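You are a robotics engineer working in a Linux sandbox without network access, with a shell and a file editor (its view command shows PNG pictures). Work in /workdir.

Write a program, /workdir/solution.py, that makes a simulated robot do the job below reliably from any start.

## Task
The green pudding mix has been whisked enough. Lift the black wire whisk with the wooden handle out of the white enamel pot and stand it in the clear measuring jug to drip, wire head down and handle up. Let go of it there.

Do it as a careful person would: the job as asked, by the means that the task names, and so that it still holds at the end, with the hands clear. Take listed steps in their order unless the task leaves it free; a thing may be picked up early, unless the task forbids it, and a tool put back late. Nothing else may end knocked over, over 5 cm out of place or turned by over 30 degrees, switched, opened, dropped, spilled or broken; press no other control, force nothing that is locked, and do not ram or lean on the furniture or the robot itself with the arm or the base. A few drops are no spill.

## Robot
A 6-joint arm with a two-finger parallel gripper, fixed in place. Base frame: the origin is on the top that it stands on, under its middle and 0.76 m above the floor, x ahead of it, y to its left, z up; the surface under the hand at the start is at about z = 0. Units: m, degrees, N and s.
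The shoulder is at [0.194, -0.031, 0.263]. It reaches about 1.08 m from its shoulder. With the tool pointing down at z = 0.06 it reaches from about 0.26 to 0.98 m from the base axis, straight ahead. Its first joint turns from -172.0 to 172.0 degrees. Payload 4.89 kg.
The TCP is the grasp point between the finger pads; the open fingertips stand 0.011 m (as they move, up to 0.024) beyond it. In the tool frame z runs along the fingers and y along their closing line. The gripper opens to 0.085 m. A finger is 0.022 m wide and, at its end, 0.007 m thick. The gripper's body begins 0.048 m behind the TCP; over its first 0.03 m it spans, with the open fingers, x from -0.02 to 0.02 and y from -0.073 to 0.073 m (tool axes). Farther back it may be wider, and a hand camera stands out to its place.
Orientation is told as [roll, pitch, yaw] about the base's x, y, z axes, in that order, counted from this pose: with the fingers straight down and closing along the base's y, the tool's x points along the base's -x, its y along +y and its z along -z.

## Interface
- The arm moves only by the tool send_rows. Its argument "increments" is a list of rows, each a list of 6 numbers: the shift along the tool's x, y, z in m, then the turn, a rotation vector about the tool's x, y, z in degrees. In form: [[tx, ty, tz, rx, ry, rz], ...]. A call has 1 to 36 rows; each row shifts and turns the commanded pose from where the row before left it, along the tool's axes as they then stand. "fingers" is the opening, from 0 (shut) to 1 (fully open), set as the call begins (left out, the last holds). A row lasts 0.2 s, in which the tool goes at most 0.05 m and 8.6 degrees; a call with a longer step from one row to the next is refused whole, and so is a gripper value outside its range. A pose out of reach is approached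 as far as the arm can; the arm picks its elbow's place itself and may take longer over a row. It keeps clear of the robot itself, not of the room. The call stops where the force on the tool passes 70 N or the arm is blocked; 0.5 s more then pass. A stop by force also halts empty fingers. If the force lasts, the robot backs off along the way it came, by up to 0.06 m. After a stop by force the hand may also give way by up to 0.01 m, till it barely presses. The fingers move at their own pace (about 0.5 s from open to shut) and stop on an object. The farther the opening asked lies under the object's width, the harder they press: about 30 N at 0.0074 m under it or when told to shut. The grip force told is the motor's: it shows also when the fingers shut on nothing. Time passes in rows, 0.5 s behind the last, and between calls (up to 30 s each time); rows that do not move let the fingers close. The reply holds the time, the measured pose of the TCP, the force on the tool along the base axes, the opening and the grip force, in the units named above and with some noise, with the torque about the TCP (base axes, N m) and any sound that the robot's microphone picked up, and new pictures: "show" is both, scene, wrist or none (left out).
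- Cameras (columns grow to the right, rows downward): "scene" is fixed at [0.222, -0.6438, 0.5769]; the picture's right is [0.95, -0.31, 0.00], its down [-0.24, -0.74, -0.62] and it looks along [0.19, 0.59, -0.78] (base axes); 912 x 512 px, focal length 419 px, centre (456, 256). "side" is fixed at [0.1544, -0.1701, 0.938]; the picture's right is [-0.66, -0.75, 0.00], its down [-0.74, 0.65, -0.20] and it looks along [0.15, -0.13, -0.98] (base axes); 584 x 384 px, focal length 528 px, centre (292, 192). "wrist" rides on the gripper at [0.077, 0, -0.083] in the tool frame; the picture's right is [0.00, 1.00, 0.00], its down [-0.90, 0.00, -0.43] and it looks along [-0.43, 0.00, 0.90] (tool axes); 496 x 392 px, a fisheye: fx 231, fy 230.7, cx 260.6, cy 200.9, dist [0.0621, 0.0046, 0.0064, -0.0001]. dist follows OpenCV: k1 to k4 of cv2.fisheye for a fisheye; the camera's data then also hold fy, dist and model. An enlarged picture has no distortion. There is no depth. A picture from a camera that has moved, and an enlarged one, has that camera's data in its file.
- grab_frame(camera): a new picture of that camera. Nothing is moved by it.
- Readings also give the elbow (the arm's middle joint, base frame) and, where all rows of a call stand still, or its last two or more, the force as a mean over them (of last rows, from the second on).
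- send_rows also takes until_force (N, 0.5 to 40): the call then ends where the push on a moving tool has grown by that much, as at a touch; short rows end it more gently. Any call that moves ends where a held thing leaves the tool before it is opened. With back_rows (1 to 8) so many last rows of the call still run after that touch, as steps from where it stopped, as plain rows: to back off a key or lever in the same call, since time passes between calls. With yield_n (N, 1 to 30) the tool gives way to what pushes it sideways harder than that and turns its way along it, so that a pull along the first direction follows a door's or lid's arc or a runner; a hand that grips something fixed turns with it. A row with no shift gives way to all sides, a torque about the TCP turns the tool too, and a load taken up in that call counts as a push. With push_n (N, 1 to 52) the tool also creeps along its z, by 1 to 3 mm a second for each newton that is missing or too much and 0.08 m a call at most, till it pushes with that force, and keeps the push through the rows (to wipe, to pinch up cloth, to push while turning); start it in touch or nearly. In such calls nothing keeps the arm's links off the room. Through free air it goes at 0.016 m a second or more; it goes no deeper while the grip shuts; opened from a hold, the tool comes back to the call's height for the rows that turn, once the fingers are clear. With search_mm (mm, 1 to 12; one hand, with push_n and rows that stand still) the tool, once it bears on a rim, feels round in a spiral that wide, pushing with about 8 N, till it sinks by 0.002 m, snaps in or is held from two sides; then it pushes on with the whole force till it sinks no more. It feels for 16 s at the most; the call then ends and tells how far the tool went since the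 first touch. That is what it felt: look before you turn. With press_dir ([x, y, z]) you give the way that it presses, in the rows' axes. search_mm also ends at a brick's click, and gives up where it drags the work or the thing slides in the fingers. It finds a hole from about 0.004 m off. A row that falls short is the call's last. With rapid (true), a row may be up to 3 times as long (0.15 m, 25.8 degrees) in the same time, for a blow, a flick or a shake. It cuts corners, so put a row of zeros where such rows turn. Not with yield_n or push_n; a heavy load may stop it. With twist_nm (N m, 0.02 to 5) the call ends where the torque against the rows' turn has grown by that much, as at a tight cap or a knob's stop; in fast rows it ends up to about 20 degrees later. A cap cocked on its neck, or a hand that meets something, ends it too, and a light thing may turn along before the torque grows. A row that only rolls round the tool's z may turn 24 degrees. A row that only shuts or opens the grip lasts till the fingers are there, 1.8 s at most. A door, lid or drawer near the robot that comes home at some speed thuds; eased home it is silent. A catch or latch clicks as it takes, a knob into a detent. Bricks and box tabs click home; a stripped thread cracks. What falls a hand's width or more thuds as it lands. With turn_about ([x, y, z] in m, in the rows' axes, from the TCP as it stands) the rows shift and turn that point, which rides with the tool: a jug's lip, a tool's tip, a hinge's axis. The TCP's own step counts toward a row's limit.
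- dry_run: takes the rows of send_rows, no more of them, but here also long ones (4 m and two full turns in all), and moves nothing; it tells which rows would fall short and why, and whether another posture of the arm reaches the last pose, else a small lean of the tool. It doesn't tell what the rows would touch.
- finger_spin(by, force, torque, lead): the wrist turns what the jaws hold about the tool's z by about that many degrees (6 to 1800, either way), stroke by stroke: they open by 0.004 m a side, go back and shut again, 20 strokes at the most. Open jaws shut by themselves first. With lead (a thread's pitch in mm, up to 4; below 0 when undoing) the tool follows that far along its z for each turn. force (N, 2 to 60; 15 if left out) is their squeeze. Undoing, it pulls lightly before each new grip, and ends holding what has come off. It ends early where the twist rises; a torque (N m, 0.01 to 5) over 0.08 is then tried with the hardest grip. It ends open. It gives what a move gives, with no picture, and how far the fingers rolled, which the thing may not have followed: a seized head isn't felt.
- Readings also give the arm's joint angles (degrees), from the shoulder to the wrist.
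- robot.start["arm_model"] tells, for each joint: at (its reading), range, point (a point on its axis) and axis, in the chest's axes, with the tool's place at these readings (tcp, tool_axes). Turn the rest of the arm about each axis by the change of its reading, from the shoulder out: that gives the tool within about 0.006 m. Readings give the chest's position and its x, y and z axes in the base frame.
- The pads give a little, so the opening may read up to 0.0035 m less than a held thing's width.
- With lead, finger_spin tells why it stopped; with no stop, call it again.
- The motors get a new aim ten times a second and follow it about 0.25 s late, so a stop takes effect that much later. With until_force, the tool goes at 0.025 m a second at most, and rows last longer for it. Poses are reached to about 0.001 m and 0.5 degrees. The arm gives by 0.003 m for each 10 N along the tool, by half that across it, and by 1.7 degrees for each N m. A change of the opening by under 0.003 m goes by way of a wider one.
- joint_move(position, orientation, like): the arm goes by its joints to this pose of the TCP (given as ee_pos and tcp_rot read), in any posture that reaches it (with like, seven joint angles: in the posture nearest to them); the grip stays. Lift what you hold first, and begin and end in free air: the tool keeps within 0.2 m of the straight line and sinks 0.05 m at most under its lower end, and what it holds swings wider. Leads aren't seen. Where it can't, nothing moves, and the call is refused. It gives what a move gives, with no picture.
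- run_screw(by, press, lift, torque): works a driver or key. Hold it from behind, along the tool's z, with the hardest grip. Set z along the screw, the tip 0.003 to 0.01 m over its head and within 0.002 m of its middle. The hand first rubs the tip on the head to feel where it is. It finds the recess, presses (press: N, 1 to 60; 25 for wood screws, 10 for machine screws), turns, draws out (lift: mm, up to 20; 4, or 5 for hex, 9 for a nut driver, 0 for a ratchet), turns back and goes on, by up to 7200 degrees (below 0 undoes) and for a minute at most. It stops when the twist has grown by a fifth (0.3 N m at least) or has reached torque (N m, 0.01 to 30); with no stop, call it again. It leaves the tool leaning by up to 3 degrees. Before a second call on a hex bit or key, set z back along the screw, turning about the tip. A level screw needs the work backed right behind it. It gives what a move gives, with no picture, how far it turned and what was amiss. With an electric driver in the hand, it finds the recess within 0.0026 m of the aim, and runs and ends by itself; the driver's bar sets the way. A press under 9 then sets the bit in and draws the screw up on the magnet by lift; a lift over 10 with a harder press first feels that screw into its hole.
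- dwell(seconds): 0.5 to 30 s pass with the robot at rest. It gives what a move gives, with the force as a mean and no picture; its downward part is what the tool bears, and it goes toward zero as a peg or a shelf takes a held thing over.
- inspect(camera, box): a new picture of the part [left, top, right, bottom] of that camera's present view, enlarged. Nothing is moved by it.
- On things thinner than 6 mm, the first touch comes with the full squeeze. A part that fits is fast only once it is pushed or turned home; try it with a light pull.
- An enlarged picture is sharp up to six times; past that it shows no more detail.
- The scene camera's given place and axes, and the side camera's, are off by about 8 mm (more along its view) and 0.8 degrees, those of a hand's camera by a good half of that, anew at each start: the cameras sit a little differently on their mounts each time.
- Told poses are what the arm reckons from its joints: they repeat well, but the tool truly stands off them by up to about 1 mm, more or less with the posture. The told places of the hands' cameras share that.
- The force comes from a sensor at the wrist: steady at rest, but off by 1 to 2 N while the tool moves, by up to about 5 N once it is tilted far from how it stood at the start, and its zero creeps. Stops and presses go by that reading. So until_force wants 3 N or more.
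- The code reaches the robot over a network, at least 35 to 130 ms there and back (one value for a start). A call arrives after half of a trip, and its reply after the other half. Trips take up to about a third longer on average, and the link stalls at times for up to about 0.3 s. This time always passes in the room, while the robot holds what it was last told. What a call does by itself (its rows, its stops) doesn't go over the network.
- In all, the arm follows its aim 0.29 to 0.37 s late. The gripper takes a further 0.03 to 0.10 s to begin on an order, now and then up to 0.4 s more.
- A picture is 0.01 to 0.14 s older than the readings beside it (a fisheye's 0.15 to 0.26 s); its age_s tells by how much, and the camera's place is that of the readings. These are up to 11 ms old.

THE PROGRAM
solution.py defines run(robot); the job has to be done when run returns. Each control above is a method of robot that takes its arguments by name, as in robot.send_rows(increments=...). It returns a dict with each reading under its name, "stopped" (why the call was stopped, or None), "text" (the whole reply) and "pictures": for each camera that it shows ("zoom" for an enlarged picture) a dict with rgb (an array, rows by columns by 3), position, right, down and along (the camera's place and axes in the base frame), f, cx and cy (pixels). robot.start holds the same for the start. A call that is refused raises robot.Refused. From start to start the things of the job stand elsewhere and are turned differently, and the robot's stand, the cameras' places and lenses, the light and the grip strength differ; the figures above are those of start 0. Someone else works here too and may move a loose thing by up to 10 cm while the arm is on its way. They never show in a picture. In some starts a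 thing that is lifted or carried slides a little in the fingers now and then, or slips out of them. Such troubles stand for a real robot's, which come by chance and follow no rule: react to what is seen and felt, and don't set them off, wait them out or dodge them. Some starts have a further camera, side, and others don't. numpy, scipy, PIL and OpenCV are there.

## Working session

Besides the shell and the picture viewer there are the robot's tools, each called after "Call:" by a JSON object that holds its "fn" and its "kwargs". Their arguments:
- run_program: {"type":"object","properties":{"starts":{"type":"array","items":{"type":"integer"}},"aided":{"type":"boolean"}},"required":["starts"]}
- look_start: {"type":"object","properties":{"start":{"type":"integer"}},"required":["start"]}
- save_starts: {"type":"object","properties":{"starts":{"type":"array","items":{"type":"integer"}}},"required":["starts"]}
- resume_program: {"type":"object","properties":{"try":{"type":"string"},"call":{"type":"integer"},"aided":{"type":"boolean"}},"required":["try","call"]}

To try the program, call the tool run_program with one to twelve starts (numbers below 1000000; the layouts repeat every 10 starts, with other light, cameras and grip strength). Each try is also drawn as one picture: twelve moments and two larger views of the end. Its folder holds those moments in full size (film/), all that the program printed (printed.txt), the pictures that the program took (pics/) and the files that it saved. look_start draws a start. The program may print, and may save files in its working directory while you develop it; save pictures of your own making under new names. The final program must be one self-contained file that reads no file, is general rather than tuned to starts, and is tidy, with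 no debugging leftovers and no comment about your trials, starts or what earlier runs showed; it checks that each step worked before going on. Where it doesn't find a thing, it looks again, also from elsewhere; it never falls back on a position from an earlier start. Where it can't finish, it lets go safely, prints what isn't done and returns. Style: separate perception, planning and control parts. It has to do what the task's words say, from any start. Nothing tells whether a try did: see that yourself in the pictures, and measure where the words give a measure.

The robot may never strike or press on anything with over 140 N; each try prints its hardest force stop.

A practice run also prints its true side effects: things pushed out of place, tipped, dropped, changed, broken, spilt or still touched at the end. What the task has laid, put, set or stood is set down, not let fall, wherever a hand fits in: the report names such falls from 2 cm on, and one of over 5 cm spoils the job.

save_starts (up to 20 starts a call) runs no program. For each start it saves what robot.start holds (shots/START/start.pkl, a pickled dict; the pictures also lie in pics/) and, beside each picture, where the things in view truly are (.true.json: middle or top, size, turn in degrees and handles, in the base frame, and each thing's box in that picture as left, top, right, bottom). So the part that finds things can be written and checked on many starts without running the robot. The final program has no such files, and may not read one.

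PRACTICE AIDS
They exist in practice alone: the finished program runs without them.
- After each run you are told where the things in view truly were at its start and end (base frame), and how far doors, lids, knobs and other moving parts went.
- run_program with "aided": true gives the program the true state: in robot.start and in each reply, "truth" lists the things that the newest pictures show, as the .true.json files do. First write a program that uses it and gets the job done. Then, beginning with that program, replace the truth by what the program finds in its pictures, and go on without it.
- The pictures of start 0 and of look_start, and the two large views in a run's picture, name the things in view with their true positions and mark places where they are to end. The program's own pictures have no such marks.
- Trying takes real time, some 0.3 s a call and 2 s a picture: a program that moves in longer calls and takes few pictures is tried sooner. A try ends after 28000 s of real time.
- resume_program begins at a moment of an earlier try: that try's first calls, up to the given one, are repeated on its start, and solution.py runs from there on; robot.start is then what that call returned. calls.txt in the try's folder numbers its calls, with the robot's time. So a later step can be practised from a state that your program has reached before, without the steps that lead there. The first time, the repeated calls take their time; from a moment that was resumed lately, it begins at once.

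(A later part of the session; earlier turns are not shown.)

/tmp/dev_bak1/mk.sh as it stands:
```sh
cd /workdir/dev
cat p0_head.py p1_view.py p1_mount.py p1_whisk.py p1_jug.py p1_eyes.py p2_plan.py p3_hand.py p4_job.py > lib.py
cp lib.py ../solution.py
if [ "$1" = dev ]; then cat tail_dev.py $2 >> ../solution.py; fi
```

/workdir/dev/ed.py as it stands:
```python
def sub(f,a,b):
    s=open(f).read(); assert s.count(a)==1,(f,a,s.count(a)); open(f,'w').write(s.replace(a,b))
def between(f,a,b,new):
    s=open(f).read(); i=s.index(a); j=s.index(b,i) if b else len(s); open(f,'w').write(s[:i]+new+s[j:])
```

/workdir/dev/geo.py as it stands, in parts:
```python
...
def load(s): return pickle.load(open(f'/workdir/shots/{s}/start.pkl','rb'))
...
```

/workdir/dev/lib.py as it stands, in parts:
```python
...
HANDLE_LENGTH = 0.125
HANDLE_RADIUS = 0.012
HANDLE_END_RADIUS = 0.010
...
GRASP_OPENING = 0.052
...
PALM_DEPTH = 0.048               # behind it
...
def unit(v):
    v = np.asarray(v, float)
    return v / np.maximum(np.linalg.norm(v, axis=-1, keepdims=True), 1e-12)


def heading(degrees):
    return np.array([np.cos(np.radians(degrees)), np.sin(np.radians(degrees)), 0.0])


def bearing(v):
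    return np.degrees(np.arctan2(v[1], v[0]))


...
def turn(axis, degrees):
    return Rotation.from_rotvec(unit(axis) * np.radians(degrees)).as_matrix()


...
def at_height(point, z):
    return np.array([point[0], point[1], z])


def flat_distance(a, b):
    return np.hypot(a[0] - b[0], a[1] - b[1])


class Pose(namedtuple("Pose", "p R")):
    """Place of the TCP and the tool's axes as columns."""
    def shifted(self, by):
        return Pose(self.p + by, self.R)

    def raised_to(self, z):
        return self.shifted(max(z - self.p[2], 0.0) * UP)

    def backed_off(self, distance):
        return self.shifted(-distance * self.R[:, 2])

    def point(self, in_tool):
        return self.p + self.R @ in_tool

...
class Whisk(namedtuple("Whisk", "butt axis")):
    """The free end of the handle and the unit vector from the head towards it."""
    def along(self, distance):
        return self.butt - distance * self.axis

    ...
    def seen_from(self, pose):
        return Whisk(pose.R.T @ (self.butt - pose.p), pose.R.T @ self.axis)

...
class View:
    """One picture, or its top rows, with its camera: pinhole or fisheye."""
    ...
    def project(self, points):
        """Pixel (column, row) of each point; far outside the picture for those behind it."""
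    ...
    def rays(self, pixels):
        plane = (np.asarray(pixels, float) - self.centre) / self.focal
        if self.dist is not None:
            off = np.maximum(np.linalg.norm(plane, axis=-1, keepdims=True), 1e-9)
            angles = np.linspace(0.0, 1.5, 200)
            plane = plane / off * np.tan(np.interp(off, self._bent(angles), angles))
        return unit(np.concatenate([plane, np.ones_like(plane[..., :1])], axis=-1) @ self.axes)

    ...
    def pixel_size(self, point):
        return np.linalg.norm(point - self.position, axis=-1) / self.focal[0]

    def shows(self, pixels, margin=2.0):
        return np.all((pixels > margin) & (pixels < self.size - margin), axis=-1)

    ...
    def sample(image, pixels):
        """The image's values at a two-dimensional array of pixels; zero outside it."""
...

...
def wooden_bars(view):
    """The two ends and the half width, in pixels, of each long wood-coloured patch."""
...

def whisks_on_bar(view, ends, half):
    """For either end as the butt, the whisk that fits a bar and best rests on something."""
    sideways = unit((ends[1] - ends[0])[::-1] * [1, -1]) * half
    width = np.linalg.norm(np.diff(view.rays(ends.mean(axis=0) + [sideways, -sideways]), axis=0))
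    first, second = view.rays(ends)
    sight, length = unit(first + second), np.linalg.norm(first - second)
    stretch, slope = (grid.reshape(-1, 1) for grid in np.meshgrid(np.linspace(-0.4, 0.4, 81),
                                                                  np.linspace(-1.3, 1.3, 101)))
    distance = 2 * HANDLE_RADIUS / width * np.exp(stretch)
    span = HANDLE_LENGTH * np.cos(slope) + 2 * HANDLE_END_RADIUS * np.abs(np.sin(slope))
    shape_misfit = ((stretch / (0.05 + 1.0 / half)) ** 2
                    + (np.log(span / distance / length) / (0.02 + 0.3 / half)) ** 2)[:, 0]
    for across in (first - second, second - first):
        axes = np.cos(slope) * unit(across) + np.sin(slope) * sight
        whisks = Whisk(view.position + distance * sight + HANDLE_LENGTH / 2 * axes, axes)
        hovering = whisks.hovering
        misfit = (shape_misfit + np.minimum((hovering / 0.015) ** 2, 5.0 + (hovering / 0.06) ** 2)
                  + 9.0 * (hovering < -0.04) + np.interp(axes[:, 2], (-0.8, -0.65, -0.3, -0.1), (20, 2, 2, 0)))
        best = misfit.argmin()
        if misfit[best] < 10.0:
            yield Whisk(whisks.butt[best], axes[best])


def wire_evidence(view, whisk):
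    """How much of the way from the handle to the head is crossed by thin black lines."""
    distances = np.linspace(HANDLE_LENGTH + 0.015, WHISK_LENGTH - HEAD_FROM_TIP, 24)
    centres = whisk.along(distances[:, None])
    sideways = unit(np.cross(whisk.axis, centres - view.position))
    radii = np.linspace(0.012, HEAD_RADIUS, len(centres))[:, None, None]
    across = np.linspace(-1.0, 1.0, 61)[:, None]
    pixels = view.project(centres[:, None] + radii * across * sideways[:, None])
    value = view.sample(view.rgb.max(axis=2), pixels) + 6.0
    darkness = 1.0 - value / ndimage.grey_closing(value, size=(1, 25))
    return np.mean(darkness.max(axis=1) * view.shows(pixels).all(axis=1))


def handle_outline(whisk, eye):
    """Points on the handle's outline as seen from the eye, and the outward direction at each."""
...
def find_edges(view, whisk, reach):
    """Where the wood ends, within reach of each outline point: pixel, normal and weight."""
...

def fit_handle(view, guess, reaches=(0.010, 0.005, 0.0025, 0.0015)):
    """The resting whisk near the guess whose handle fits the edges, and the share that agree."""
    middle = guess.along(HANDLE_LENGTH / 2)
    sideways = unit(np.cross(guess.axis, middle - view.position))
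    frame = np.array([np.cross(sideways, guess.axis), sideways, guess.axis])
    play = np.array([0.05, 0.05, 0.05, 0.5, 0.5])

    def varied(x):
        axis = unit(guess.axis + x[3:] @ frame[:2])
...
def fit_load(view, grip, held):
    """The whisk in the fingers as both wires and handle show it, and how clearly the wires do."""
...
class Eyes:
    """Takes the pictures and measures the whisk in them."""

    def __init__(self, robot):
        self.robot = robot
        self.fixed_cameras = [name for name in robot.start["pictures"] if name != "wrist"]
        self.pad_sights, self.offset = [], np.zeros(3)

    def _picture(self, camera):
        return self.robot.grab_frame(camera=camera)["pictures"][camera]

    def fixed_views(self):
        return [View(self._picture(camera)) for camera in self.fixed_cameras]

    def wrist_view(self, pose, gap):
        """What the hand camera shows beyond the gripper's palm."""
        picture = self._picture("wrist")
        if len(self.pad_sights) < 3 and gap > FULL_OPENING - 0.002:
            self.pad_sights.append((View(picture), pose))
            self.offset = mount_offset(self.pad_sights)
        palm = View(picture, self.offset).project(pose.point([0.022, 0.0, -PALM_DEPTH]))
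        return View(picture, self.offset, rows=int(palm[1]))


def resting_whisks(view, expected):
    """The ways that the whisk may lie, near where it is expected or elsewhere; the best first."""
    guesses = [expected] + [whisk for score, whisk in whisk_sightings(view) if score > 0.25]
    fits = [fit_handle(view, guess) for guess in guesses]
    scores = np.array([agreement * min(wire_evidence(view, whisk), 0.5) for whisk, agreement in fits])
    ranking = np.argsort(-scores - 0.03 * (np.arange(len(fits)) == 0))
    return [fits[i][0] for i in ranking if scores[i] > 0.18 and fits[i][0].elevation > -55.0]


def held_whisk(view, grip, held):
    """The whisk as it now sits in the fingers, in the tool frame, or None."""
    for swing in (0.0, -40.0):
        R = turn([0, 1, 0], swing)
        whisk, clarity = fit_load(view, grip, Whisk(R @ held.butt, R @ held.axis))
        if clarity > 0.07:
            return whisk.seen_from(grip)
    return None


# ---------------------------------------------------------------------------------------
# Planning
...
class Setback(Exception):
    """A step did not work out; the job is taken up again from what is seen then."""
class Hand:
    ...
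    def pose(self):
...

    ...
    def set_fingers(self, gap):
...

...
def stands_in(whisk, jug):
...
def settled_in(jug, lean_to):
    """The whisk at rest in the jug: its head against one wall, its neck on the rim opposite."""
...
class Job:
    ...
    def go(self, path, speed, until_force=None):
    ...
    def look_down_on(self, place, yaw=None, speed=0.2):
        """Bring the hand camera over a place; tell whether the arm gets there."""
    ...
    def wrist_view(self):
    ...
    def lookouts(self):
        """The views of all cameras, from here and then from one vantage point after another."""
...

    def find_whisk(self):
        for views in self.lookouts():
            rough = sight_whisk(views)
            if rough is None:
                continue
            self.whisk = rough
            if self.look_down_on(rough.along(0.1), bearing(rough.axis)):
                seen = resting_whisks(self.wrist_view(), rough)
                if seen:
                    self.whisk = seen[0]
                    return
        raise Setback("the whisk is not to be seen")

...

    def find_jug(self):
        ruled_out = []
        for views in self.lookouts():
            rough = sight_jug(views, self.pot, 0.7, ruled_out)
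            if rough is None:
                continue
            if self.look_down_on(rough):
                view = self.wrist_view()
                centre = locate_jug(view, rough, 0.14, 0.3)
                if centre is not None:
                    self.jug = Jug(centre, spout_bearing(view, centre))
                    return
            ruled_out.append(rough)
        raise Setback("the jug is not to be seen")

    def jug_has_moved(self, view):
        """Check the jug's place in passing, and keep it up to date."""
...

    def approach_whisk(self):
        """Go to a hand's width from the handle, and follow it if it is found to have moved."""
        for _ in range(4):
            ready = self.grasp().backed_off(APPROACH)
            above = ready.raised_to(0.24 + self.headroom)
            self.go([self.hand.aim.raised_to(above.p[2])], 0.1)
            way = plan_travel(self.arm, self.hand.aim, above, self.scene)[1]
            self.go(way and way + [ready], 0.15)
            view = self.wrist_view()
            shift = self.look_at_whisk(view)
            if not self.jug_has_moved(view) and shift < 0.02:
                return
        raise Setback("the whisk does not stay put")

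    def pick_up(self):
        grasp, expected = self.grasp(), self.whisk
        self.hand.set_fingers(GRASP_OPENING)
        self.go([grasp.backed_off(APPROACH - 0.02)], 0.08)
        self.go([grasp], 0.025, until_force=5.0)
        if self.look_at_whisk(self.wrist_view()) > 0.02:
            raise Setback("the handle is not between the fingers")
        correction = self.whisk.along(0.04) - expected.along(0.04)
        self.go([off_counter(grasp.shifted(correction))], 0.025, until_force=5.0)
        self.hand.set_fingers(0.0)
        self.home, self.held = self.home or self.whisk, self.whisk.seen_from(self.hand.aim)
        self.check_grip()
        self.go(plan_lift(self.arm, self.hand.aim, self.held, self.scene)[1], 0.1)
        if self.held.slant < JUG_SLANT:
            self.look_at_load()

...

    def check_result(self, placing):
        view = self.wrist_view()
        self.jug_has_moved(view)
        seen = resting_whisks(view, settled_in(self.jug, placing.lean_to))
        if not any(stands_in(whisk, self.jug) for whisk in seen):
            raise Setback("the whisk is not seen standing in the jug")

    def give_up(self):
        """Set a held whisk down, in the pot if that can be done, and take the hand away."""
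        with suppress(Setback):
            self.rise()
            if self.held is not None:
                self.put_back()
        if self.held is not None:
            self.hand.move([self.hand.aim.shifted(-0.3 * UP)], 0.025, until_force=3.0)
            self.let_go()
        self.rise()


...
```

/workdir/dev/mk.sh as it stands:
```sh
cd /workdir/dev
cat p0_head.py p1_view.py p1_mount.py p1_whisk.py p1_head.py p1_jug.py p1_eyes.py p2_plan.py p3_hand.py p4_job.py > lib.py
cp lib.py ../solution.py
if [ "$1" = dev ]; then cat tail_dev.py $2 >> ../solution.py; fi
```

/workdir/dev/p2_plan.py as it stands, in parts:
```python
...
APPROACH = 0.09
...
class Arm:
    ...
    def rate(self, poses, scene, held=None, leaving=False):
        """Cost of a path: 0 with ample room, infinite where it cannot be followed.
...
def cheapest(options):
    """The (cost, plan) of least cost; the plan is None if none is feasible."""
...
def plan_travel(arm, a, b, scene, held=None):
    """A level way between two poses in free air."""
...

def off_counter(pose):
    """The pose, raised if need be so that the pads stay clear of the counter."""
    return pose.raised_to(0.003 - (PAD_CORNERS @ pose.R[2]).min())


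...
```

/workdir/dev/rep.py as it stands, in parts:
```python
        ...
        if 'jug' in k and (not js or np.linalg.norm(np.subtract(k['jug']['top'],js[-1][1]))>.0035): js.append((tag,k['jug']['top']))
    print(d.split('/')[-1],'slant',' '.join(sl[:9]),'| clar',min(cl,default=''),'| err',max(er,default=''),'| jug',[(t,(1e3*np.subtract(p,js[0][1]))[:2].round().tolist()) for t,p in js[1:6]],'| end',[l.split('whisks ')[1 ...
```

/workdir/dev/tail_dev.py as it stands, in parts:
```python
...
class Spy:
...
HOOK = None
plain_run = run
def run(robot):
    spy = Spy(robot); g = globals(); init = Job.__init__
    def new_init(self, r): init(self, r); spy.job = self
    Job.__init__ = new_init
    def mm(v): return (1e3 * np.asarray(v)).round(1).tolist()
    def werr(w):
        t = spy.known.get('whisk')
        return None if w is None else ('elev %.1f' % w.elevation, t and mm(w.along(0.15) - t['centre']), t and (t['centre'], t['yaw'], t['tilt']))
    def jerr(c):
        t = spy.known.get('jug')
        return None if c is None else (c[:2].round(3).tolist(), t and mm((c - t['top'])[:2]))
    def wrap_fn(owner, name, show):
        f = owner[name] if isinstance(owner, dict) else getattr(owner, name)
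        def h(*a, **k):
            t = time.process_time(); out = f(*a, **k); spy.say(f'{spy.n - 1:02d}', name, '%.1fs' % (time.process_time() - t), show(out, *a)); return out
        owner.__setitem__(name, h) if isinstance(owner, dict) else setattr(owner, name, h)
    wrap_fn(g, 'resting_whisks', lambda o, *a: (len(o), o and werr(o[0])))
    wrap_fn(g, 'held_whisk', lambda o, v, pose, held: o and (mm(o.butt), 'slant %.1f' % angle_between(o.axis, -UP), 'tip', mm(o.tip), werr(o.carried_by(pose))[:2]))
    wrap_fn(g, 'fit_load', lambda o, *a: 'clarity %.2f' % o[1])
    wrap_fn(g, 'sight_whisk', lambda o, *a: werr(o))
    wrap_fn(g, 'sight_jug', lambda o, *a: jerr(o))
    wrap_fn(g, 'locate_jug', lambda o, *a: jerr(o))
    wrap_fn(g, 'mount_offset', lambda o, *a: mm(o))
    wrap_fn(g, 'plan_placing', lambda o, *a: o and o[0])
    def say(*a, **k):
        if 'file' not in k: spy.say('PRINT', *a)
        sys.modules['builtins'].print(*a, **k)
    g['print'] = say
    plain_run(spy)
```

```bash
cd /workdir/dev; mkdir -p bak2; cp p*.py bak2/; python3 - <<'E'
from ed import *
between('p1_whisk.py','def whisks_on_bar(','def wire_evidence','''def whisks_on_bar(views, ends, half):
    """For either end as the butt, the whisk that fits a bar in the first of the views.

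    It best rests on something, and lies on wood in the other views too.
    """
    view = views[0]
    sideways = unit((ends[1] - ends[0])[::-1] * [1, -1]) * half
    width = np.linalg.norm(np.diff(view.rays(ends.mean(axis=0) + [sideways, -sideways]), axis=0))
    first, second = view.rays(ends)
    sight, length = unit(first + second), np.linalg.norm(first - second)
    stretch, slope = (grid.reshape(-1, 1) for grid in np.meshgrid(np.linspace(-0.4, 0.4, 81),
                                                                  np.linspace(-1.3, 1.3, 101)))
    distance = 2 * HANDLE_RADIUS / width * np.exp(stretch)
    span = HANDLE_LENGTH * np.cos(slope) + 2 * HANDLE_END_RADIUS * np.abs(np.sin(slope))
    shape_misfit = ((stretch / (0.05 + 1.0 / half)) ** 2
                    + (np.log(span / distance / length) / (0.02 + 0.3 / half)) ** 2)[:, 0]
    for across in (first - second, second - first):
        axes = np.cos(slope) * unit(across) + np.sin(slope) * sight
        whisks = Whisk(view.position + distance * sight + HANDLE_LENGTH / 2 * axes, axes)
        hovering = whisks.hovering
        misfit = (shape_misfit + np.minimum((hovering / 0.015) ** 2, 5.0 + (hovering / 0.06) ** 2)
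                  + 9.0 * (hovering < -0.04) + np.interp(axes[:, 2], (-0.9, -0.75, -0.3, -0.1), (20, 2, 2, 0)))
        spines = whisks.along(np.linspace(0.0, HANDLE_LENGTH, 10)[:, None, None])
        for other in views[1:]:
            cover = other.sample(cv2.GaussianBlur(other.wood, (0, 0), half / 2), other.project(spines)).mean(axis=0)
            misfit += 30.0 * (cover[misfit < 25.0].max(initial=0.0) - cover)
        best = misfit.argmin()
        if misfit[best] < 5.0 + 5.0 * len(views):
            yield Whisk(whisks.butt[best], axes[best])


''')
between('p1_whisk.py','def fit_handle(',None,'''def fit_handle(views, guess, reaches=(0.010, 0.005, 0.0025, 0.0015), level=False):
    """The resting whisk near the guess whose handle fits the edges, and the share that agree.

    With level, the height of either end is already known from the guess.
    """
    middle, ends = guess.along(HANDLE_LENGTH / 2), np.array([[0.0], [HANDLE_LENGTH]])
    sideways = unit(np.cross(guess.axis, middle - views[0].position))
    frame = np.array([np.cross(sideways, guess.axis), sideways, guess.axis])
    pixel = views[0].pixel_size(middle)
    play = np.array([0.05, 0.05, 0.05, 0.5, 0.5, 0.002])

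    def varied(x):
        axis = unit(guess.axis + x[3:5] @ frame[:2])
        return Whisk(middle + x[:3] @ frame + HANDLE_LENGTH / 2 * axis, axis)

    def errors(x):
        """In pixels; the last parameter allows for edges that all show a little too far out."""
        outlines = [view.project(handle_outline(varied(x), view.position)[0]) for view in views]
        return np.sum((np.vstack(outlines) - edges) * normals, axis=1) + 100.0 * x[5]

    def residuals(x):
        whisk = varied(x)
        height = ((whisk.along(ends) - guess.along(ends))[:, 2] / 0.0007 if level
                  else 3.0 * np.arcsinh(whisk.hovering / 0.005) / len(views) ** 2)
        return np.r_[slack * np.arcsinh(errors(x) / slack) * weights, x / play, height]

    x = np.zeros(6)
    for reach in reaches:
        edges, normals, weights = map(np.concatenate, zip(*(find_edges(view, varied(x), reach) for view in views)))
        slack = max(0.4, 0.1 * reach / pixel)
        x = optimize.least_squares(residuals, x, x_scale=0.01, max_nfev=25).x
    shown = views[0].shows(edges, 5.0)
    agreeing = (np.abs(errors(x)) < max(0.7, 0.0008 / pixel)) & (weights > 0.15)
    return varied(x), agreeing.sum() / max(shown.sum(), 20)


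def whisk_sightings(views):
    """(score from 0 to 1, roughly placed whisk) for all in the first view that could be the whisk."""
    view = views[0]
    for ends, half in wooden_bars(view):
        length = np.linalg.norm(ends[1] - ends[0])
        fill = view.sample(view.wood, np.linspace(*ends, 30)[None]).mean()
        clarity = min(length / 40.0, 1.0) * min(length / half / 7.0, 1.0) * min(fill / 0.6, 1.0)
        for whisk in whisks_on_bar(views, ends, half) if clarity > 0.2 else ():
            fitted, agreement = fit_handle(views, whisk, (0.006, 0.003))
            yield clarity * agreement * wire_evidence(view, fitted), whisk


def sight_whisk(views, ruled_out=()):
    """The whisk, roughly placed by the view that shows it best, or None."""
    sightings = [(score, whisk) for view in views for score, whisk in whisk_sightings([view])
                 if all(flat_distance(whisk.butt, place) > 0.04 for place in ruled_out)]
    return max([(0.3, None)] + sightings, key=lambda sighting: sighting[0])[1]


def survey_whisk(views, expected):
    """The resting whisk as two views of the hand camera place it, or None."""
    guesses = [expected] + [whisk for pair in (views, views[::-1])
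                            for score, whisk in whisk_sightings(pair) if score > 0.1]
    scored = [(agreement * min(max(wire_evidence(view, whisk) for view in views), 0.5), whisk)
              for whisk, agreement in (fit_handle(views, guess) for guess in guesses)]
    return max([(0.18, None)] + scored, key=lambda option: option[0])[1]


def track_whisk(view, expected):
    """The resting whisk, if one view shows it close to where it is expected."""
    fits = [fit_handle([view], expected, reaches, level=True)
            for reaches in ((0.004, 0.002, 0.0015), (0.012, 0.005, 0.0025, 0.0015))]
    whisk, agreement = max(fits, key=lambda fit: fit[1])
    return whisk if agreement > 0.35 else None
''')
between('p1_eyes.py','def resting_whisks(',None,'')
s=open('p1_eyes.py').read().rstrip('\n')+'\n'; open('p1_eyes.py','w').write(s.replace('Takes the pictures and measures the whisk in them.',"Takes the pictures, and learns from the open pads how the hand camera sits."))
open('p1_head.py','a').write('''

def held_whisk(view, grip, held):
    """The whisk as it now sits in the fingers, in the tool frame, or None."""
    for swing in (0.0, -40.0):
        R = turn([0, 1, 0], swing)
        whisk, clarity = fit_load(view, grip, Whisk(R @ held.butt, R @ held.axis))
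        if clarity > 0.07:
            return whisk.seen_from(grip)
    return None
''')
sub('p2_plan.py','def off_counter(','''def plan_sidestep(arm, here, scene):
    """A short level move across the hand camera's view."""
    across = unit(at_height(here.R[:, 1], 0.0))
    paths = [[here, here.shifted(step * across)] for step in (0.07, -0.07)]
    return cheapest([(arm.rate(path, scene, leaving=True) + 0.1 * np.linalg.norm(path[1].p), path)
                     for path in paths])[1]


def off_counter(''')
between('p4_job.py','    def find_whisk','    def find_jug','''    def survey(self, expected):
        """The resting whisk as seen from here and from a step aside, or None."""
        first = self.wrist_view()
        self.go(plan_sidestep(self.arm, self.hand.aim, self.scene), 0.1)
        return survey_whisk([first, self.wrist_view()], expected)

    def find_whisk(self):
        ruled_out = []
        for views in self.lookouts():
            rough = sight_whisk(views, ruled_out)
            if rough is None:
                continue
            self.whisk = rough
            if self.look_down_on(rough.along(0.1), bearing(rough.axis)):
                seen = self.survey(rough)
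                if seen is not None:
                    self.whisk = seen
                    return
            ruled_out.append(rough.butt)
        raise Setback("the whisk is not to be seen")

    def look_at_whisk(self):
        """Measure the resting whisk again; the view is returned for further use."""
        view = self.wrist_view()
        seen = track_whisk(view, self.whisk)
        if seen is None:
            raise Setback("the whisk is no longer where it was")
        self.whisk = seen
        return view

''')
between('p4_job.py','    def approach_whisk','        self.hand.set_fingers(0.0)','''    def approach_whisk(self):
        """Go to a hand's width from the handle, and see that nothing has been moved meanwhile."""
        ready = self.grasp().backed_off(APPROACH)
        above = ready.raised_to(0.24 + self.headroom)
        way = plan_travel(self.arm, self.hand.aim, above, self.scene)[1]
        self.go(way and way + [ready], 0.15)
        if self.jug_has_moved(self.look_at_whisk()):
            raise Setback("the jug has been moved")

    def pick_up(self):
        grasp, expected = self.grasp(), self.whisk
        self.hand.set_fingers(GRASP_OPENING)
        self.go([grasp.backed_off(APPROACH - 0.02)], 0.08)
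        self.go([grasp], 0.025, until_force=5.0)
        self.look_at_whisk()
        correction = self.whisk.along(0.04) - expected.along(0.04)
        self.go([off_counter(grasp.shifted(correction))], 0.025, until_force=5.0)
''')
between('p4_job.py','    def check_result','    def give_up','''    def check_result(self, placing):
        self.jug_has_moved(self.wrist_view())
        seen = self.survey(settled_in(self.jug, placing.lean_to))
        if seen is None or not stands_in(seen, self.jug):
            raise Setback("the whisk is not seen standing in the jug")

''')
sub('tail_dev.py',"    wrap_fn(g, 'resting_whisks', lambda o, *a: (len(o), o and werr(o[0])))","""    wrap_fn(g, 'survey_whisk', lambda o, *a: (werr(o), 'agree %.2f' % (o and fit0(a[0], o, (0.0015,), True)[1] or 0)))
    wrap_fn(g, 'track_whisk', lambda o, *a: (werr(o), 'agree %.2f' % (o and fit0([a[0]], o, (0.0015,), True)[1] or 0)))""")
sub('tail_dev.py',"plain_run = run\n","plain_run = run; fit0 = fit_handle\n")
sub('rep.py',"[l.split('whisks ')[1][5:23] for l in L if 'resting_whisk' in l][-1:]","' '.join(l.split()[1][0]+(l.split('elev ')[1][:5].strip(\"',\") if 'elev' in l else 'X')+'/'+l.split('agree ')[1][1:4] for l in L if 'agree' in l)[:200]")
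E
sh mk.sh dev x_drop.py
cat > t_tr.py <<'E'
import sys,pickle,glob
from lib import *
np.set_printoptions(precision=2,suppress=True,linewidth=200)
rng=np.random.default_rng(0)
def vw(d):
    st=d['state'];pose=Pose(*st['pose']);pic=d['pictures']['wrist']
    palm=View(pic,st['offset']).project(pose.point([0.022,0,-PALM_DEPTH]));return View(pic,st['offset'],rows=int(palm[1]))
P={'approach':[],'pick_up':[]};N={'approach':[],'pick_up':[]}
for r in sorted(glob.glob('/workdir/runs/0'+sys.argv[1]+'_*')):
    g=sorted(glob.glob(r+'/*pick_up_wrist.pkl'))
    if len(g)<2: continue
    st=pickle.load(open(g[1],'rb'))['state']; W=Whisk(*st['whisk'])
    for tag,f in (('approach',sorted(glob.glob(r+'/*approach_whisk_wrist.pkl'))[0]),('pick_up',g[0])):
        v=vw(pickle.load(open(f,'rb')))
        def best(e): return max(fit_handle([v],e,re,level=True)[1] for re in ((0.004,0.002,0.0015),(0.012,0.005,0.0025,0.0015)))
        P[tag].append(best(W._replace(butt=W.butt+rng.normal(0,.002,3))))
        N[tag]+=[best(W._replace(butt=W.butt+rng.uniform(.035,.1)*heading(bearing(W.axis)+rng.choice([-1,1])*rng.uniform(50,130)))) for _ in range(3)]
for t in P: print(t,'pos',np.sort(P[t])[:8],np.median(P[t]),'neg',np.sort(N[t])[-6:])
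E
(python3 t_tr.py '10' > o1.txt & python3 t_tr.py '12' > o2.txt; wait); cat o1.txt o2.txt
```

```text
approach pos [0.78 0.83 0.91 0.91 0.93 0.94 0.96 0.98] 0.9444444444444444 neg [0.13 0.13 0.13 0.13 0.15 0.19]
pick_up pos [0.85 0.85 0.85 0.93 0.93 0.93 0.95 0.96] 0.9333333333333333 neg [0.07 0.07 0.08 0.08 0.11 0.27]
approach pos [0.87 0.87 0.87 0.89 0.91 0.93 0.94 0.94] 0.9351851851851851 neg [0.09 0.11 0.15 0.15 0.15 0.17]
pick_up pos [0.83 0.93 0.95 0.96 0.98 0.98 0.98 0.98] 0.9777777777777777 neg [0.06 0.06 0.07 0.09 0.22 0.22]
```

```bash
cd /workdir; ls; ls dev; cat dev/mk.sh; wc -l dev/p*.py
```

```text
dev
m.png
m_scene0.png
m_scene1.png
m_scene2.png
m_side.png
m_wrist.png
pics
runs
shots
solution.py
start0
summ.py
bak1
bak2
collect.py
core0.py
data.py
ed.py
explore1.py
explore2.py
geo.py
lib.py
lib_old.py
mk.sh
o1.txt
o2.txt
p0_head.py
p1_eyes.py
p1_head.py
p1_jug.py
p1_mount.py
p1_view.py
p1_whisk.py
p2_plan.py
p3_hand.py
p4_job.py
rep.py
sheet.py
t_cal.py
t_cal2.py
t_cal3.py
t_e1.py
t_e2.py
t_e3.py
t_f1.py
t_f2.py
t_f3.py
t_f4.py
t_g1.py
t_h0.py
t_h1.py
t_h2.py
t_h3.py
t_jug0.py
t_jug1.py
t_jug2.py
t_jug3.py
t_pad0.py
t_pad1.py
t_plan.py
t_plan2.py
t_r1.py
t_s1.py
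t_s2.py
t_s3.py
t_sight.py
t_tr.py
t_w1.py
t_w2.py
t_w3.py
t_w4.py
t_wood0.py
t_wood1.py
tail_dev.py
v.png
wires.pkl
x_drop.py
x_head.py
cd /workdir/dev
cat p0_head.py p1_view.py p1_mount.py p1_whisk.py p1_head.py p1_jug.py p1_eyes.py p2_plan.py p3_hand.py p4_job.py > lib.py
cp lib.py ../solution.py
if [ "$1" = dev ]; then cat tail_dev.py $2 >> ../solution.py; fi
  149 dev/p0_head.py
   24 dev/p1_eyes.py
   87 dev/p1_head.py
  103 dev/p1_jug.py
   30 dev/p1_mount.py
   79 dev/p1_view.py
  187 dev/p1_whisk.py
  381 dev/p2_plan.py
   77 dev/p3_hand.py
  302 dev/p4_job.py
 1419 total
```

```bash
cd /workdir/dev; cat p0_head.py p1_view.py p1_mount.py p1_whisk.py
```

```text
"""Lift the whisk out of the pot and stand it, head down, in the measuring jug.

Perception fits shape models of the wooden handle and of the clear jug to the pictures.
Planning picks grasps and paths that the arm can reach with room to spare.
Control runs them and checks each step by sight and touch.
Units are metres and degrees, in the base frame unless told otherwise.
"""
from collections import namedtuple
from contextlib import suppress
from functools import cached_property
from itertools import product

import cv2
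import numpy as np
from scipy import interpolate, ndimage, optimize
from scipy.spatial.transform import Rotation

# ---------------------------------------------------------------------------------------
# Shapes and geometry
# ---------------------------------------------------------------------------------------

WHISK_LENGTH = 0.302
HANDLE_LENGTH = 0.125
HANDLE_RADIUS = 0.012
HANDLE_END_RADIUS = 0.010
HEAD_RADIUS = 0.032
HEAD_FROM_TIP = 0.055            # where the wire head is widest
WIRE_LOOPS = 0.0001 * np.array([  # points on each: two offsets from the axis, distance from the butt
    [(-12, -98, 1410), (-32, -229, 2010), (-38, -283, 2510), (-29, -196, 2782), (-2, -6, 2868),
     (15, 162, 2766), (24, 228, 2510), (21, 198, 2010), (7, 108, 1410)],
    [(26, -97, 1410), (75, -247, 2010), (94, -296, 2510), (71, -207, 2809), (13, -15, 2929),
     (-55, 212, 2807), (-84, 296, 2510), (-69, 241, 2010), (-26, 100, 1410)],
    [(80, 34, 1410), (165, 36, 2010), (196, -23, 2510), (141, -63, 2776), (-8, 0, 2917),
     (-195, 25, 2810), (-268, 31, 2510), (-241, 26, 2010), (-103, 18, 1410)],
    [(86, -13, 1410), (198, -17, 2010), (246, -17, 2510), (187, -22, 2810), (-22, 7, 2935),
     (-219, 93, 2810), (-243, 150, 2510), (-180, 184, 2010), (-86, 66, 1410)],
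    [(89, -74, 1410), (231, -44, 2010), (304, -1, 2560), (245, 68, 2883), (-12, 21, 2985),
     (-217, -44, 2819), (-273, -101, 2510), (-238, -160, 2010), (-101, -59, 1410)]])

JUG_HEIGHT = 0.145
JUG_FLOOR = 0.004
JUG_RIM_RADIUS = 0.0595
JUG_BASE_RADIUS = 0.0495
JUG_SPOUT_REACH = 0.071
JUG_HANDLE_REACH = 0.105
JUG_HANDLE_WIDTH = 0.021

POT_RADIUS = 0.105
POT_HEIGHT = 0.092

FULL_OPENING = 0.085
GRASP_OPENING = 0.052
PAD_REACH = 0.024                # of the shut fingers, beyond the TCP
PALM_DEPTH = 0.048               # behind it

UP = np.array([0.0, 0.0, 1.0])
TOOL_DOWN = np.diag([-1.0, 1.0, -1.0])


def unit(v):
    v = np.asarray(v, float)
    return v / np.maximum(np.linalg.norm(v, axis=-1, keepdims=True), 1e-12)


def heading(degrees):
    return np.array([np.cos(np.radians(degrees)), np.sin(np.radians(degrees)), 0.0])


def bearing(v):
    return np.degrees(np.arctan2(v[1], v[0]))


def wrap(degrees):
    return (degrees + 180.0) % 360.0 - 180.0


def turn(axis, degrees):
    return Rotation.from_rotvec(unit(axis) * np.radians(degrees)).as_matrix()


def angle_between(a, b):
    return np.degrees(np.arccos(np.clip(unit(a) @ unit(b), -1.0, 1.0)))


def at_height(point, z):
    return np.array([point[0], point[1], z])


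def flat_distance(a, b):
    return np.hypot(a[0] - b[0], a[1] - b[1])


class Pose(namedtuple("Pose", "p R")):
    """Place of the TCP and the tool's axes as columns."""

    def shifted(self, by):
        return Pose(self.p + by, self.R)

    def raised_to(self, z):
        return self.shifted(max(z - self.p[2], 0.0) * UP)

    def backed_off(self, distance):
        return self.shifted(-distance * self.R[:, 2])

    def point(self, in_tool):
        return self.p + self.R @ in_tool

    def turn_to(self, other):
        """Rotation vector, in degrees about this pose's own axes, that leads to the other."""
        return Rotation.from_matrix(self.R.T @ other.R).as_rotvec(degrees=True)


class Whisk(namedtuple("Whisk", "butt axis")):
    """The free end of the handle and the unit vector from the head towards it."""

    def along(self, distance):
        return self.butt - distance * self.axis

    @property
    def head(self):
        return self.along(WHISK_LENGTH - HEAD_FROM_TIP)

    @property
    def tip(self):
        return self.along(WHISK_LENGTH)

    @property
    def elevation(self):
        return 90.0 - angle_between(self.axis, UP)

    @property
    def slant(self):
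        """For a whisk in the tool frame: the angle between it and the fingers."""
        return angle_between(self.axis, -UP)

    @property
    def hovering(self):
        """How far it is above resting, with head or butt, on the counter or a vessel's floor."""
        return np.minimum(self.head[..., 2] - HEAD_RADIUS - 0.025 * np.maximum(self.axis[..., 2], 0.0),
                          self.butt[..., 2] - HANDLE_RADIUS)

    def seen_from(self, pose):
        return Whisk(pose.R.T @ (self.butt - pose.p), pose.R.T @ self.axis)

    def carried_by(self, pose):
        return Whisk(pose.point(self.butt), pose.R @ self.axis)


Jug = namedtuple("Jug", "centre spout")      # middle of the foot, bearing of the spout


# ---------------------------------------------------------------------------------------
# Perception
# ---------------------------------------------------------------------------------------

WOOD_TINT = np.array([0.21, -0.445])         # log(red / green), log(blue / green)
WOOD_SPREAD = np.array([0.09, 0.16])
GREY_TINT = np.array([-0.05, 0.01])


class View:
    """One picture, or its top rows, with its camera: pinhole or fisheye."""

    def __init__(self, picture, offset=np.zeros(3), rows=None):
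        self.rgb = np.asarray(picture["rgb"], np.float32)[:rows]
        self.axes = unit([picture["right"], picture["down"], picture["along"]])
        self.position = picture["position"] + offset @ self.axes
        self.focal = np.array([picture["f"], picture.get("fy") or picture["f"]])
        self.centre = np.array([picture["cx"], picture["cy"]])
        self.dist = picture.get("dist") if picture.get("model") == "fisheye" else None
        self.size = np.array(self.rgb.shape[1::-1])
        self.smooth = cv2.GaussianBlur(self.rgb, (0, 0), 0.8)
        self.value = self.smooth.max(axis=2)
        self.tint = np.log((self.smooth[..., ::2] + 2.0) / (self.smooth[..., 1:2] + 2.0))
        well_lit = (self.value > 25) & (self.value < 245)
        self.cast = self.tint[well_lit].sum(axis=0) / (well_lit.sum() + 1)

    def _bent(self, angle):
        return angle * np.polyval([*self.dist[::-1], 1.0], angle * angle)

    def project(self, points):
        """Pixel (column, row) of each point; far outside the picture for those behind it."""
        local = (points - self.position) @ self.axes.T
        across, depth = local[..., :2], local[..., 2:]
        if self.dist is None:
            plane = across / np.maximum(depth, 1e-4)
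        else:
            off = np.maximum(np.linalg.norm(across, axis=-1, keepdims=True), 1e-9)
            plane = across / off * self._bent(np.minimum(np.arctan2(off, depth), 1.6))
        return plane * self.focal + self.centre

    def rays(self, pixels):
        plane = (np.asarray(pixels, float) - self.centre) / self.focal
        if self.dist is not None:
            off = np.maximum(np.linalg.norm(plane, axis=-1, keepdims=True), 1e-9)
            angles = np.linspace(0.0, 1.5, 200)
            plane = plane / off * np.tan(np.interp(off, self._bent(angles), angles))
        return unit(np.concatenate([plane, np.ones_like(plane[..., :1])], axis=-1) @ self.axes)

    def on_plane(self, pixels, z):
        rays = self.rays(pixels)
        return self.position + rays * (z - self.position[2]) / np.minimum(rays[..., 2:], -1e-6)

    def pixel_size(self, point):
        return np.linalg.norm(point - self.position, axis=-1) / self.focal[0]

    def shows(self, pixels, margin=2.0):
        return np.all((pixels > margin) & (pixels < self.size - margin), axis=-1)

    @staticmethod
    def sample(image, pixels):
        """The image's values at a two-dimensional array of pixels; zero outside it."""
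        places = np.clip(pixels - 0.5, -9.0, 9999.0).astype(np.float32)
        return cv2.remap(image, places, None, cv2.INTER_LINEAR)

    @cached_property
    def wood(self):
        """How like the handle's wood each pixel's colour is, from 0 to 1."""
        off = (self.tint - 0.5 * self.cast - WOOD_TINT) / WOOD_SPREAD
        return np.exp(-0.5 * np.sum(off * off, axis=2)).astype(np.float32)

    @cached_property
    def wire(self):
        """How like a thin black line each pixel is, from 0 to 1."""
        value = self.rgb.max(axis=2) + 6.0
        around = cv2.morphologyEx(value, cv2.MORPH_CLOSE, cv2.getStructuringElement(cv2.MORPH_ELLIPSE, (11, 11)))
        return np.clip((0.85 - value / around) / 0.55, 0.0, 1.0)



def pad_outline():
    """Pairs of points just inside and just outside the open pads' outline, in the tool frame."""
    inner, outer, edge, tip = FULL_OPENING / 2, FULL_OPENING / 2 + 0.007, 0.011, 0.011
    stretches = [((-edge, inner, -0.020), (-edge, inner, tip - 0.002), (0, -1, 0), 10),
                 ((0.002 - edge, inner, tip), (edge - 0.002, inner, tip), (0, -1, 0), 8),
                 ((edge, inner + 0.001, tip), (edge, outer - 0.001, tip), (0.7, 0, 0.7), 5),
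                 ((edge, outer, tip - 0.002), (edge, outer, 0.0), (0, 1, 0), 5)]
    pairs = np.vstack([np.linspace(a, b, count)[:, None] + np.outer([-0.0007, 0.0007], outward)
                       for a, b, outward, count in stretches])
    return np.vstack([pairs, pairs * [1, -1, 1]])


def mount_offset(sights):
    """How far the hand camera sits from its told place, along its own axes.

    The sights are (view, pose) with the fingers open; the pads serve as the known mark.
    """
    offset = np.zeros(3)
    for step, counts in ((0.0012, (11, 11, 9)), (0.0003, (5, 5, 7))):
        trials = offset + step * np.array(list(product(*(range(-n, n + 1) for n in counts)))) * [1, 1, 2]
        merit = -0.01 * np.sum((trials / [0.005, 0.005, 0.01]) ** 2, axis=1)
        for view, pose in sights:
            points = pose.p + pad_outline().reshape(-1, 3) @ pose.R.T
            value = view.sample(view.value, view.project(points - (trials @ view.axes)[:, None])) + 10.0
            contrast = np.log(value[:, 1::2] / value[:, ::2])
            merit += np.mean(np.tanh(np.maximum(contrast, -0.6 * contrast) / 0.6), axis=1)
        offset = trials[merit.argmax()]
    return offset


def wooden_bars(view):
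    """The two ends and the half width, in pixels, of each long wood-coloured patch."""
    depth = cv2.distanceTransform((view.wood > 0.25).astype(np.uint8), cv2.DIST_L2, 5)
    depth[view.value < 15] = 0.0
    bars = []
    for _ in range(14):
        peak = np.unravel_index(depth.argmax(), depth.shape)
        half = depth[peak]
        if half < 2.2:
            break
        labels = ndimage.label(depth > 0.5 * half, np.ones((3, 3)))[0]
        core = labels == labels[peak]
        pixels = np.argwhere(core)[:, ::-1] + 0.5
        middle = pixels.mean(axis=0)
        direction = np.linalg.svd(pixels - middle, full_matrices=False)[2][0]
        spread = (pixels - middle) @ direction
        reach = np.array([spread.min() - 0.5 * half, spread.max() + 0.5 * half])
        if np.ptp(reach) > 2.8 * half:
            bars.append((middle + reach[:, None] * direction, np.percentile(depth[core], 92) + 0.5))
        depth[ndimage.maximum_filter(core, size=2 * int(half) + 1)] = 0.0
    return bars


def whisks_on_bar(views, ends, half):
    """For either end as the butt, the whisk that fits a bar in the first of the views.

    It best rests on something, and lies on wood in the other views too.
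    """
    view = views[0]
    sideways = unit((ends[1] - ends[0])[::-1] * [1, -1]) * half
    width = np.linalg.norm(np.diff(view.rays(ends.mean(axis=0) + [sideways, -sideways]), axis=0))
    first, second = view.rays(ends)
    sight, length = unit(first + second), np.linalg.norm(first - second)
    stretch, slope = (grid.reshape(-1, 1) for grid in np.meshgrid(np.linspace(-0.4, 0.4, 81),
                                                                  np.linspace(-1.3, 1.3, 101)))
    distance = 2 * HANDLE_RADIUS / width * np.exp(stretch)
    span = HANDLE_LENGTH * np.cos(slope) + 2 * HANDLE_END_RADIUS * np.abs(np.sin(slope))
    shape_misfit = ((stretch / (0.05 + 1.0 / half)) ** 2
                    + (np.log(span / distance / length) / (0.02 + 0.3 / half)) ** 2)[:, 0]
    for across in (first - second, second - first):
        axes = np.cos(slope) * unit(across) + np.sin(slope) * sight
        whisks = Whisk(view.position + distance * sight + HANDLE_LENGTH / 2 * axes, axes)
        hovering = whisks.hovering
        misfit = (shape_misfit + np.minimum((hovering / 0.015) ** 2, 5.0 + (hovering / 0.06) ** 2)
                  + 9.0 * (hovering < -0.04) + np.interp(axes[:, 2], (-0.9, -0.75, -0.3, -0.1), (20, 2, 2, 0)))
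        spines = whisks.along(np.linspace(0.0, HANDLE_LENGTH, 10)[:, None, None])
        for other in views[1:]:
            cover = other.sample(cv2.GaussianBlur(other.wood, (0, 0), half / 2), other.project(spines)).mean(axis=0)
            misfit += 30.0 * (cover[misfit < 25.0].max(initial=0.0) - cover)
        best = misfit.argmin()
        if misfit[best] < 5.0 + 5.0 * len(views):
            yield Whisk(whisks.butt[best], axes[best])


def wire_evidence(view, whisk):
    """How much of the way from the handle to the head is crossed by thin black lines."""
    distances = np.linspace(HANDLE_LENGTH + 0.015, WHISK_LENGTH - HEAD_FROM_TIP, 24)
    centres = whisk.along(distances[:, None])
    sideways = unit(np.cross(whisk.axis, centres - view.position))
    radii = np.linspace(0.012, HEAD_RADIUS, len(centres))[:, None, None]
    across = np.linspace(-1.0, 1.0, 61)[:, None]
    pixels = view.project(centres[:, None] + radii * across * sideways[:, None])
    value = view.sample(view.rgb.max(axis=2), pixels) + 6.0
    darkness = 1.0 - value / ndimage.grey_closing(value, size=(1, 25))
    return np.mean(darkness.max(axis=1) * view.shows(pixels).all(axis=1))


def handle_outline(whisk, eye):
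    """Points on the handle's outline as seen from the eye, and the outward direction at each."""
    to_eye = eye - whisk.butt
    height = to_eye @ whisk.axis
    near = to_eye - height * whisk.axis
    cosine = min(HANDLE_RADIUS / np.linalg.norm(near), 0.9)
    near = unit(near)
    side = np.cross(whisk.axis, near)
    spine = whisk.along(np.linspace(0.008, HANDLE_LENGTH - 0.008, 20)[:, None])
    points, outward = [], []
    for sign in (1.0, -1.0):
        radial = cosine * near + sign * np.sqrt(1.0 - cosine ** 2) * side
        points.append(spine + HANDLE_RADIUS * radial)
        outward.append(np.tile(radial, (len(spine), 1)))
    arc = np.linspace(-0.5, 0.5, 7)[:, None]
    for distance, sign in ((0.0, 1.0), (HANDLE_LENGTH, -1.0)):
        facing = sign * (height + distance) > 0.0
        radial = np.cos(arc) * (-near if facing else near) + np.sin(arc) * side
        points.append(whisk.along(distance) + HANDLE_END_RADIUS * radial)
        view_ray = unit(whisk.along(distance) - eye)
        outward.append(np.tile(sign * (whisk.axis - (whisk.axis @ view_ray) * view_ray), (len(arc), 1)))
    return np.vstack(points), unit(np.vstack(outward))


def find_edges(view, whisk, reach):
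    """Where the wood ends, within reach of each outline point: pixel, normal and weight."""
    points, outward = handle_outline(whisk, view.position)
    pixels = view.project(points)
    normals = unit(view.project(points + 0.001 * outward) - pixels)
    lengthwise = np.abs(outward @ whisk.axis) > 0.1
    limit = np.maximum(np.where(lengthwise, 2.5, 1.0) * reach / view.pixel_size(points), 2.0)[:, None]
    sheen = int(2 * max(3.0, 0.002 / np.median(view.pixel_size(points))))
    steps = np.arange(-2 * int(limit.max()) - 2 * sheen, 2 * int(limit.max()) + 2 * sheen + 1) / 2.0
    lines = pixels[:, None] + steps[:, None] * normals[:, None]
    light = ndimage.gaussian_filter1d(view.sample(view.rgb ** 1.6, lines), 1.4, axis=1, order=1)
    change = np.linalg.norm(light, axis=2)
    contrast = change / (view.sample(view.value, lines) + 25.0) ** 1.6
    wood = ndimage.uniform_filter1d(view.sample(view.wood, lines), sheen - 1, axis=1)
    ending = np.clip(np.roll(wood, sheen, axis=1) - 0.8 * np.roll(wood, -sheen, axis=1), 0.0, 0.5) * 2.0
    is_peak = change >= ndimage.maximum_filter1d(change, 3, axis=1)
    usable = is_peak & (np.abs(steps) <= limit) & view.shows(lines, margin=5.0)
    merit = usable * ending * contrast / (contrast + 0.02) * (1.0 - 0.3 * np.abs(steps) / limit)
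    rows, best = np.arange(len(points)), np.clip((merit * np.sqrt(contrast)).argmax(axis=1), 1, len(steps) - 2)
    before, at, after = (change[rows, best + shift] for shift in (-1, 0, 1))
    offset = steps[best] + np.clip(0.25 * (after - before) / (2 * at - before - after + 1e-6), -0.5, 0.5)
    return pixels + offset[:, None] * normals, normals, merit[rows, best]


def fit_handle(views, guess, reaches=(0.010, 0.005, 0.0025, 0.0015), level=False):
    """The resting whisk near the guess whose handle fits the edges, and the share that agree.

    With level, the height of either end is already known from the guess.
    """
    middle, ends = guess.along(HANDLE_LENGTH / 2), np.array([[0.0], [HANDLE_LENGTH]])
    sideways = unit(np.cross(guess.axis, middle - views[0].position))
    frame = np.array([np.cross(sideways, guess.axis), sideways, guess.axis])
    pixel = views[0].pixel_size(middle)
    play = np.array([0.05, 0.05, 0.05, 0.5, 0.5, 0.002])

    def varied(x):
        axis = unit(guess.axis + x[3:5] @ frame[:2])
        return Whisk(middle + x[:3] @ frame + HANDLE_LENGTH / 2 * axis, axis)

    def errors(x):
        """In pixels; the last parameter allows for edges that all show a little too far out."""
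        outlines = [view.project(handle_outline(varied(x), view.position)[0]) for view in views]
        return np.sum((np.vstack(outlines) - edges) * normals, axis=1) + 100.0 * x[5]

    def residuals(x):
        whisk = varied(x)
        height = ((whisk.along(ends) - guess.along(ends))[:, 2] / 0.0007 if level
                  else 3.0 * np.arcsinh(whisk.hovering / 0.005) / len(views) ** 2)
        return np.r_[slack * np.arcsinh(errors(x) / slack) * weights, x / play, height]

    x = np.zeros(6)
    for reach in reaches:
        edges, normals, weights = map(np.concatenate, zip(*(find_edges(view, varied(x), reach) for view in views)))
        slack = max(0.4, 0.1 * reach / pixel)
        x = optimize.least_squares(residuals, x, x_scale=0.01, max_nfev=25).x
    shown = views[0].shows(edges, 5.0)
    agreeing = (np.abs(errors(x)) < max(0.7, 0.0008 / pixel)) & (weights > 0.15)
    return varied(x), agreeing.sum() / max(shown.sum(), 20)


def whisk_sightings(views):
    """(score from 0 to 1, roughly placed whisk) for all in the first view that could be the whisk."""
    view = views[0]
    for ends, half in wooden_bars(view):
        length = np.linalg.norm(ends[1] - ends[0])
        fill = view.sample(view.wood, np.linspace(*ends, 30)[None]).mean()
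        clarity = min(length / 40.0, 1.0) * min(length / half / 7.0, 1.0) * min(fill / 0.6, 1.0)
        for whisk in whisks_on_bar(views, ends, half) if clarity > 0.2 else ():
            fitted, agreement = fit_handle(views, whisk, (0.006, 0.003))
            yield clarity * agreement * wire_evidence(view, fitted), whisk


def sight_whisk(views, ruled_out=()):
    """The whisk, roughly placed by the view that shows it best, or None."""
    sightings = [(score, whisk) for view in views for score, whisk in whisk_sightings([view])
                 if all(flat_distance(whisk.butt, place) > 0.04 for place in ruled_out)]
    return max([(0.3, None)] + sightings, key=lambda sighting: sighting[0])[1]


def survey_whisk(views, expected):
    """The resting whisk as two views of the hand camera place it, or None."""
    guesses = [expected] + [whisk for pair in (views, views[::-1])
                            for score, whisk in whisk_sightings(pair) if score > 0.1]
    scored = [(agreement * min(max(wire_evidence(view, whisk) for view in views), 0.5), whisk)
              for whisk, agreement in (fit_handle(views, guess) for guess in guesses)]
    return max([(0.18, None)] + scored, key=lambda option: option[0])[1]


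def track_whisk(view, expected):
    """The resting whisk, if one view shows it close to where it is expected."""
    fits = [fit_handle([view], expected, reaches, level=True)
            for reaches in ((0.004, 0.002, 0.0015), (0.012, 0.005, 0.0025, 0.0015))]
    whisk, agreement = max(fits, key=lambda fit: fit[1])
    return whisk if agreement > 0.35 else None
```

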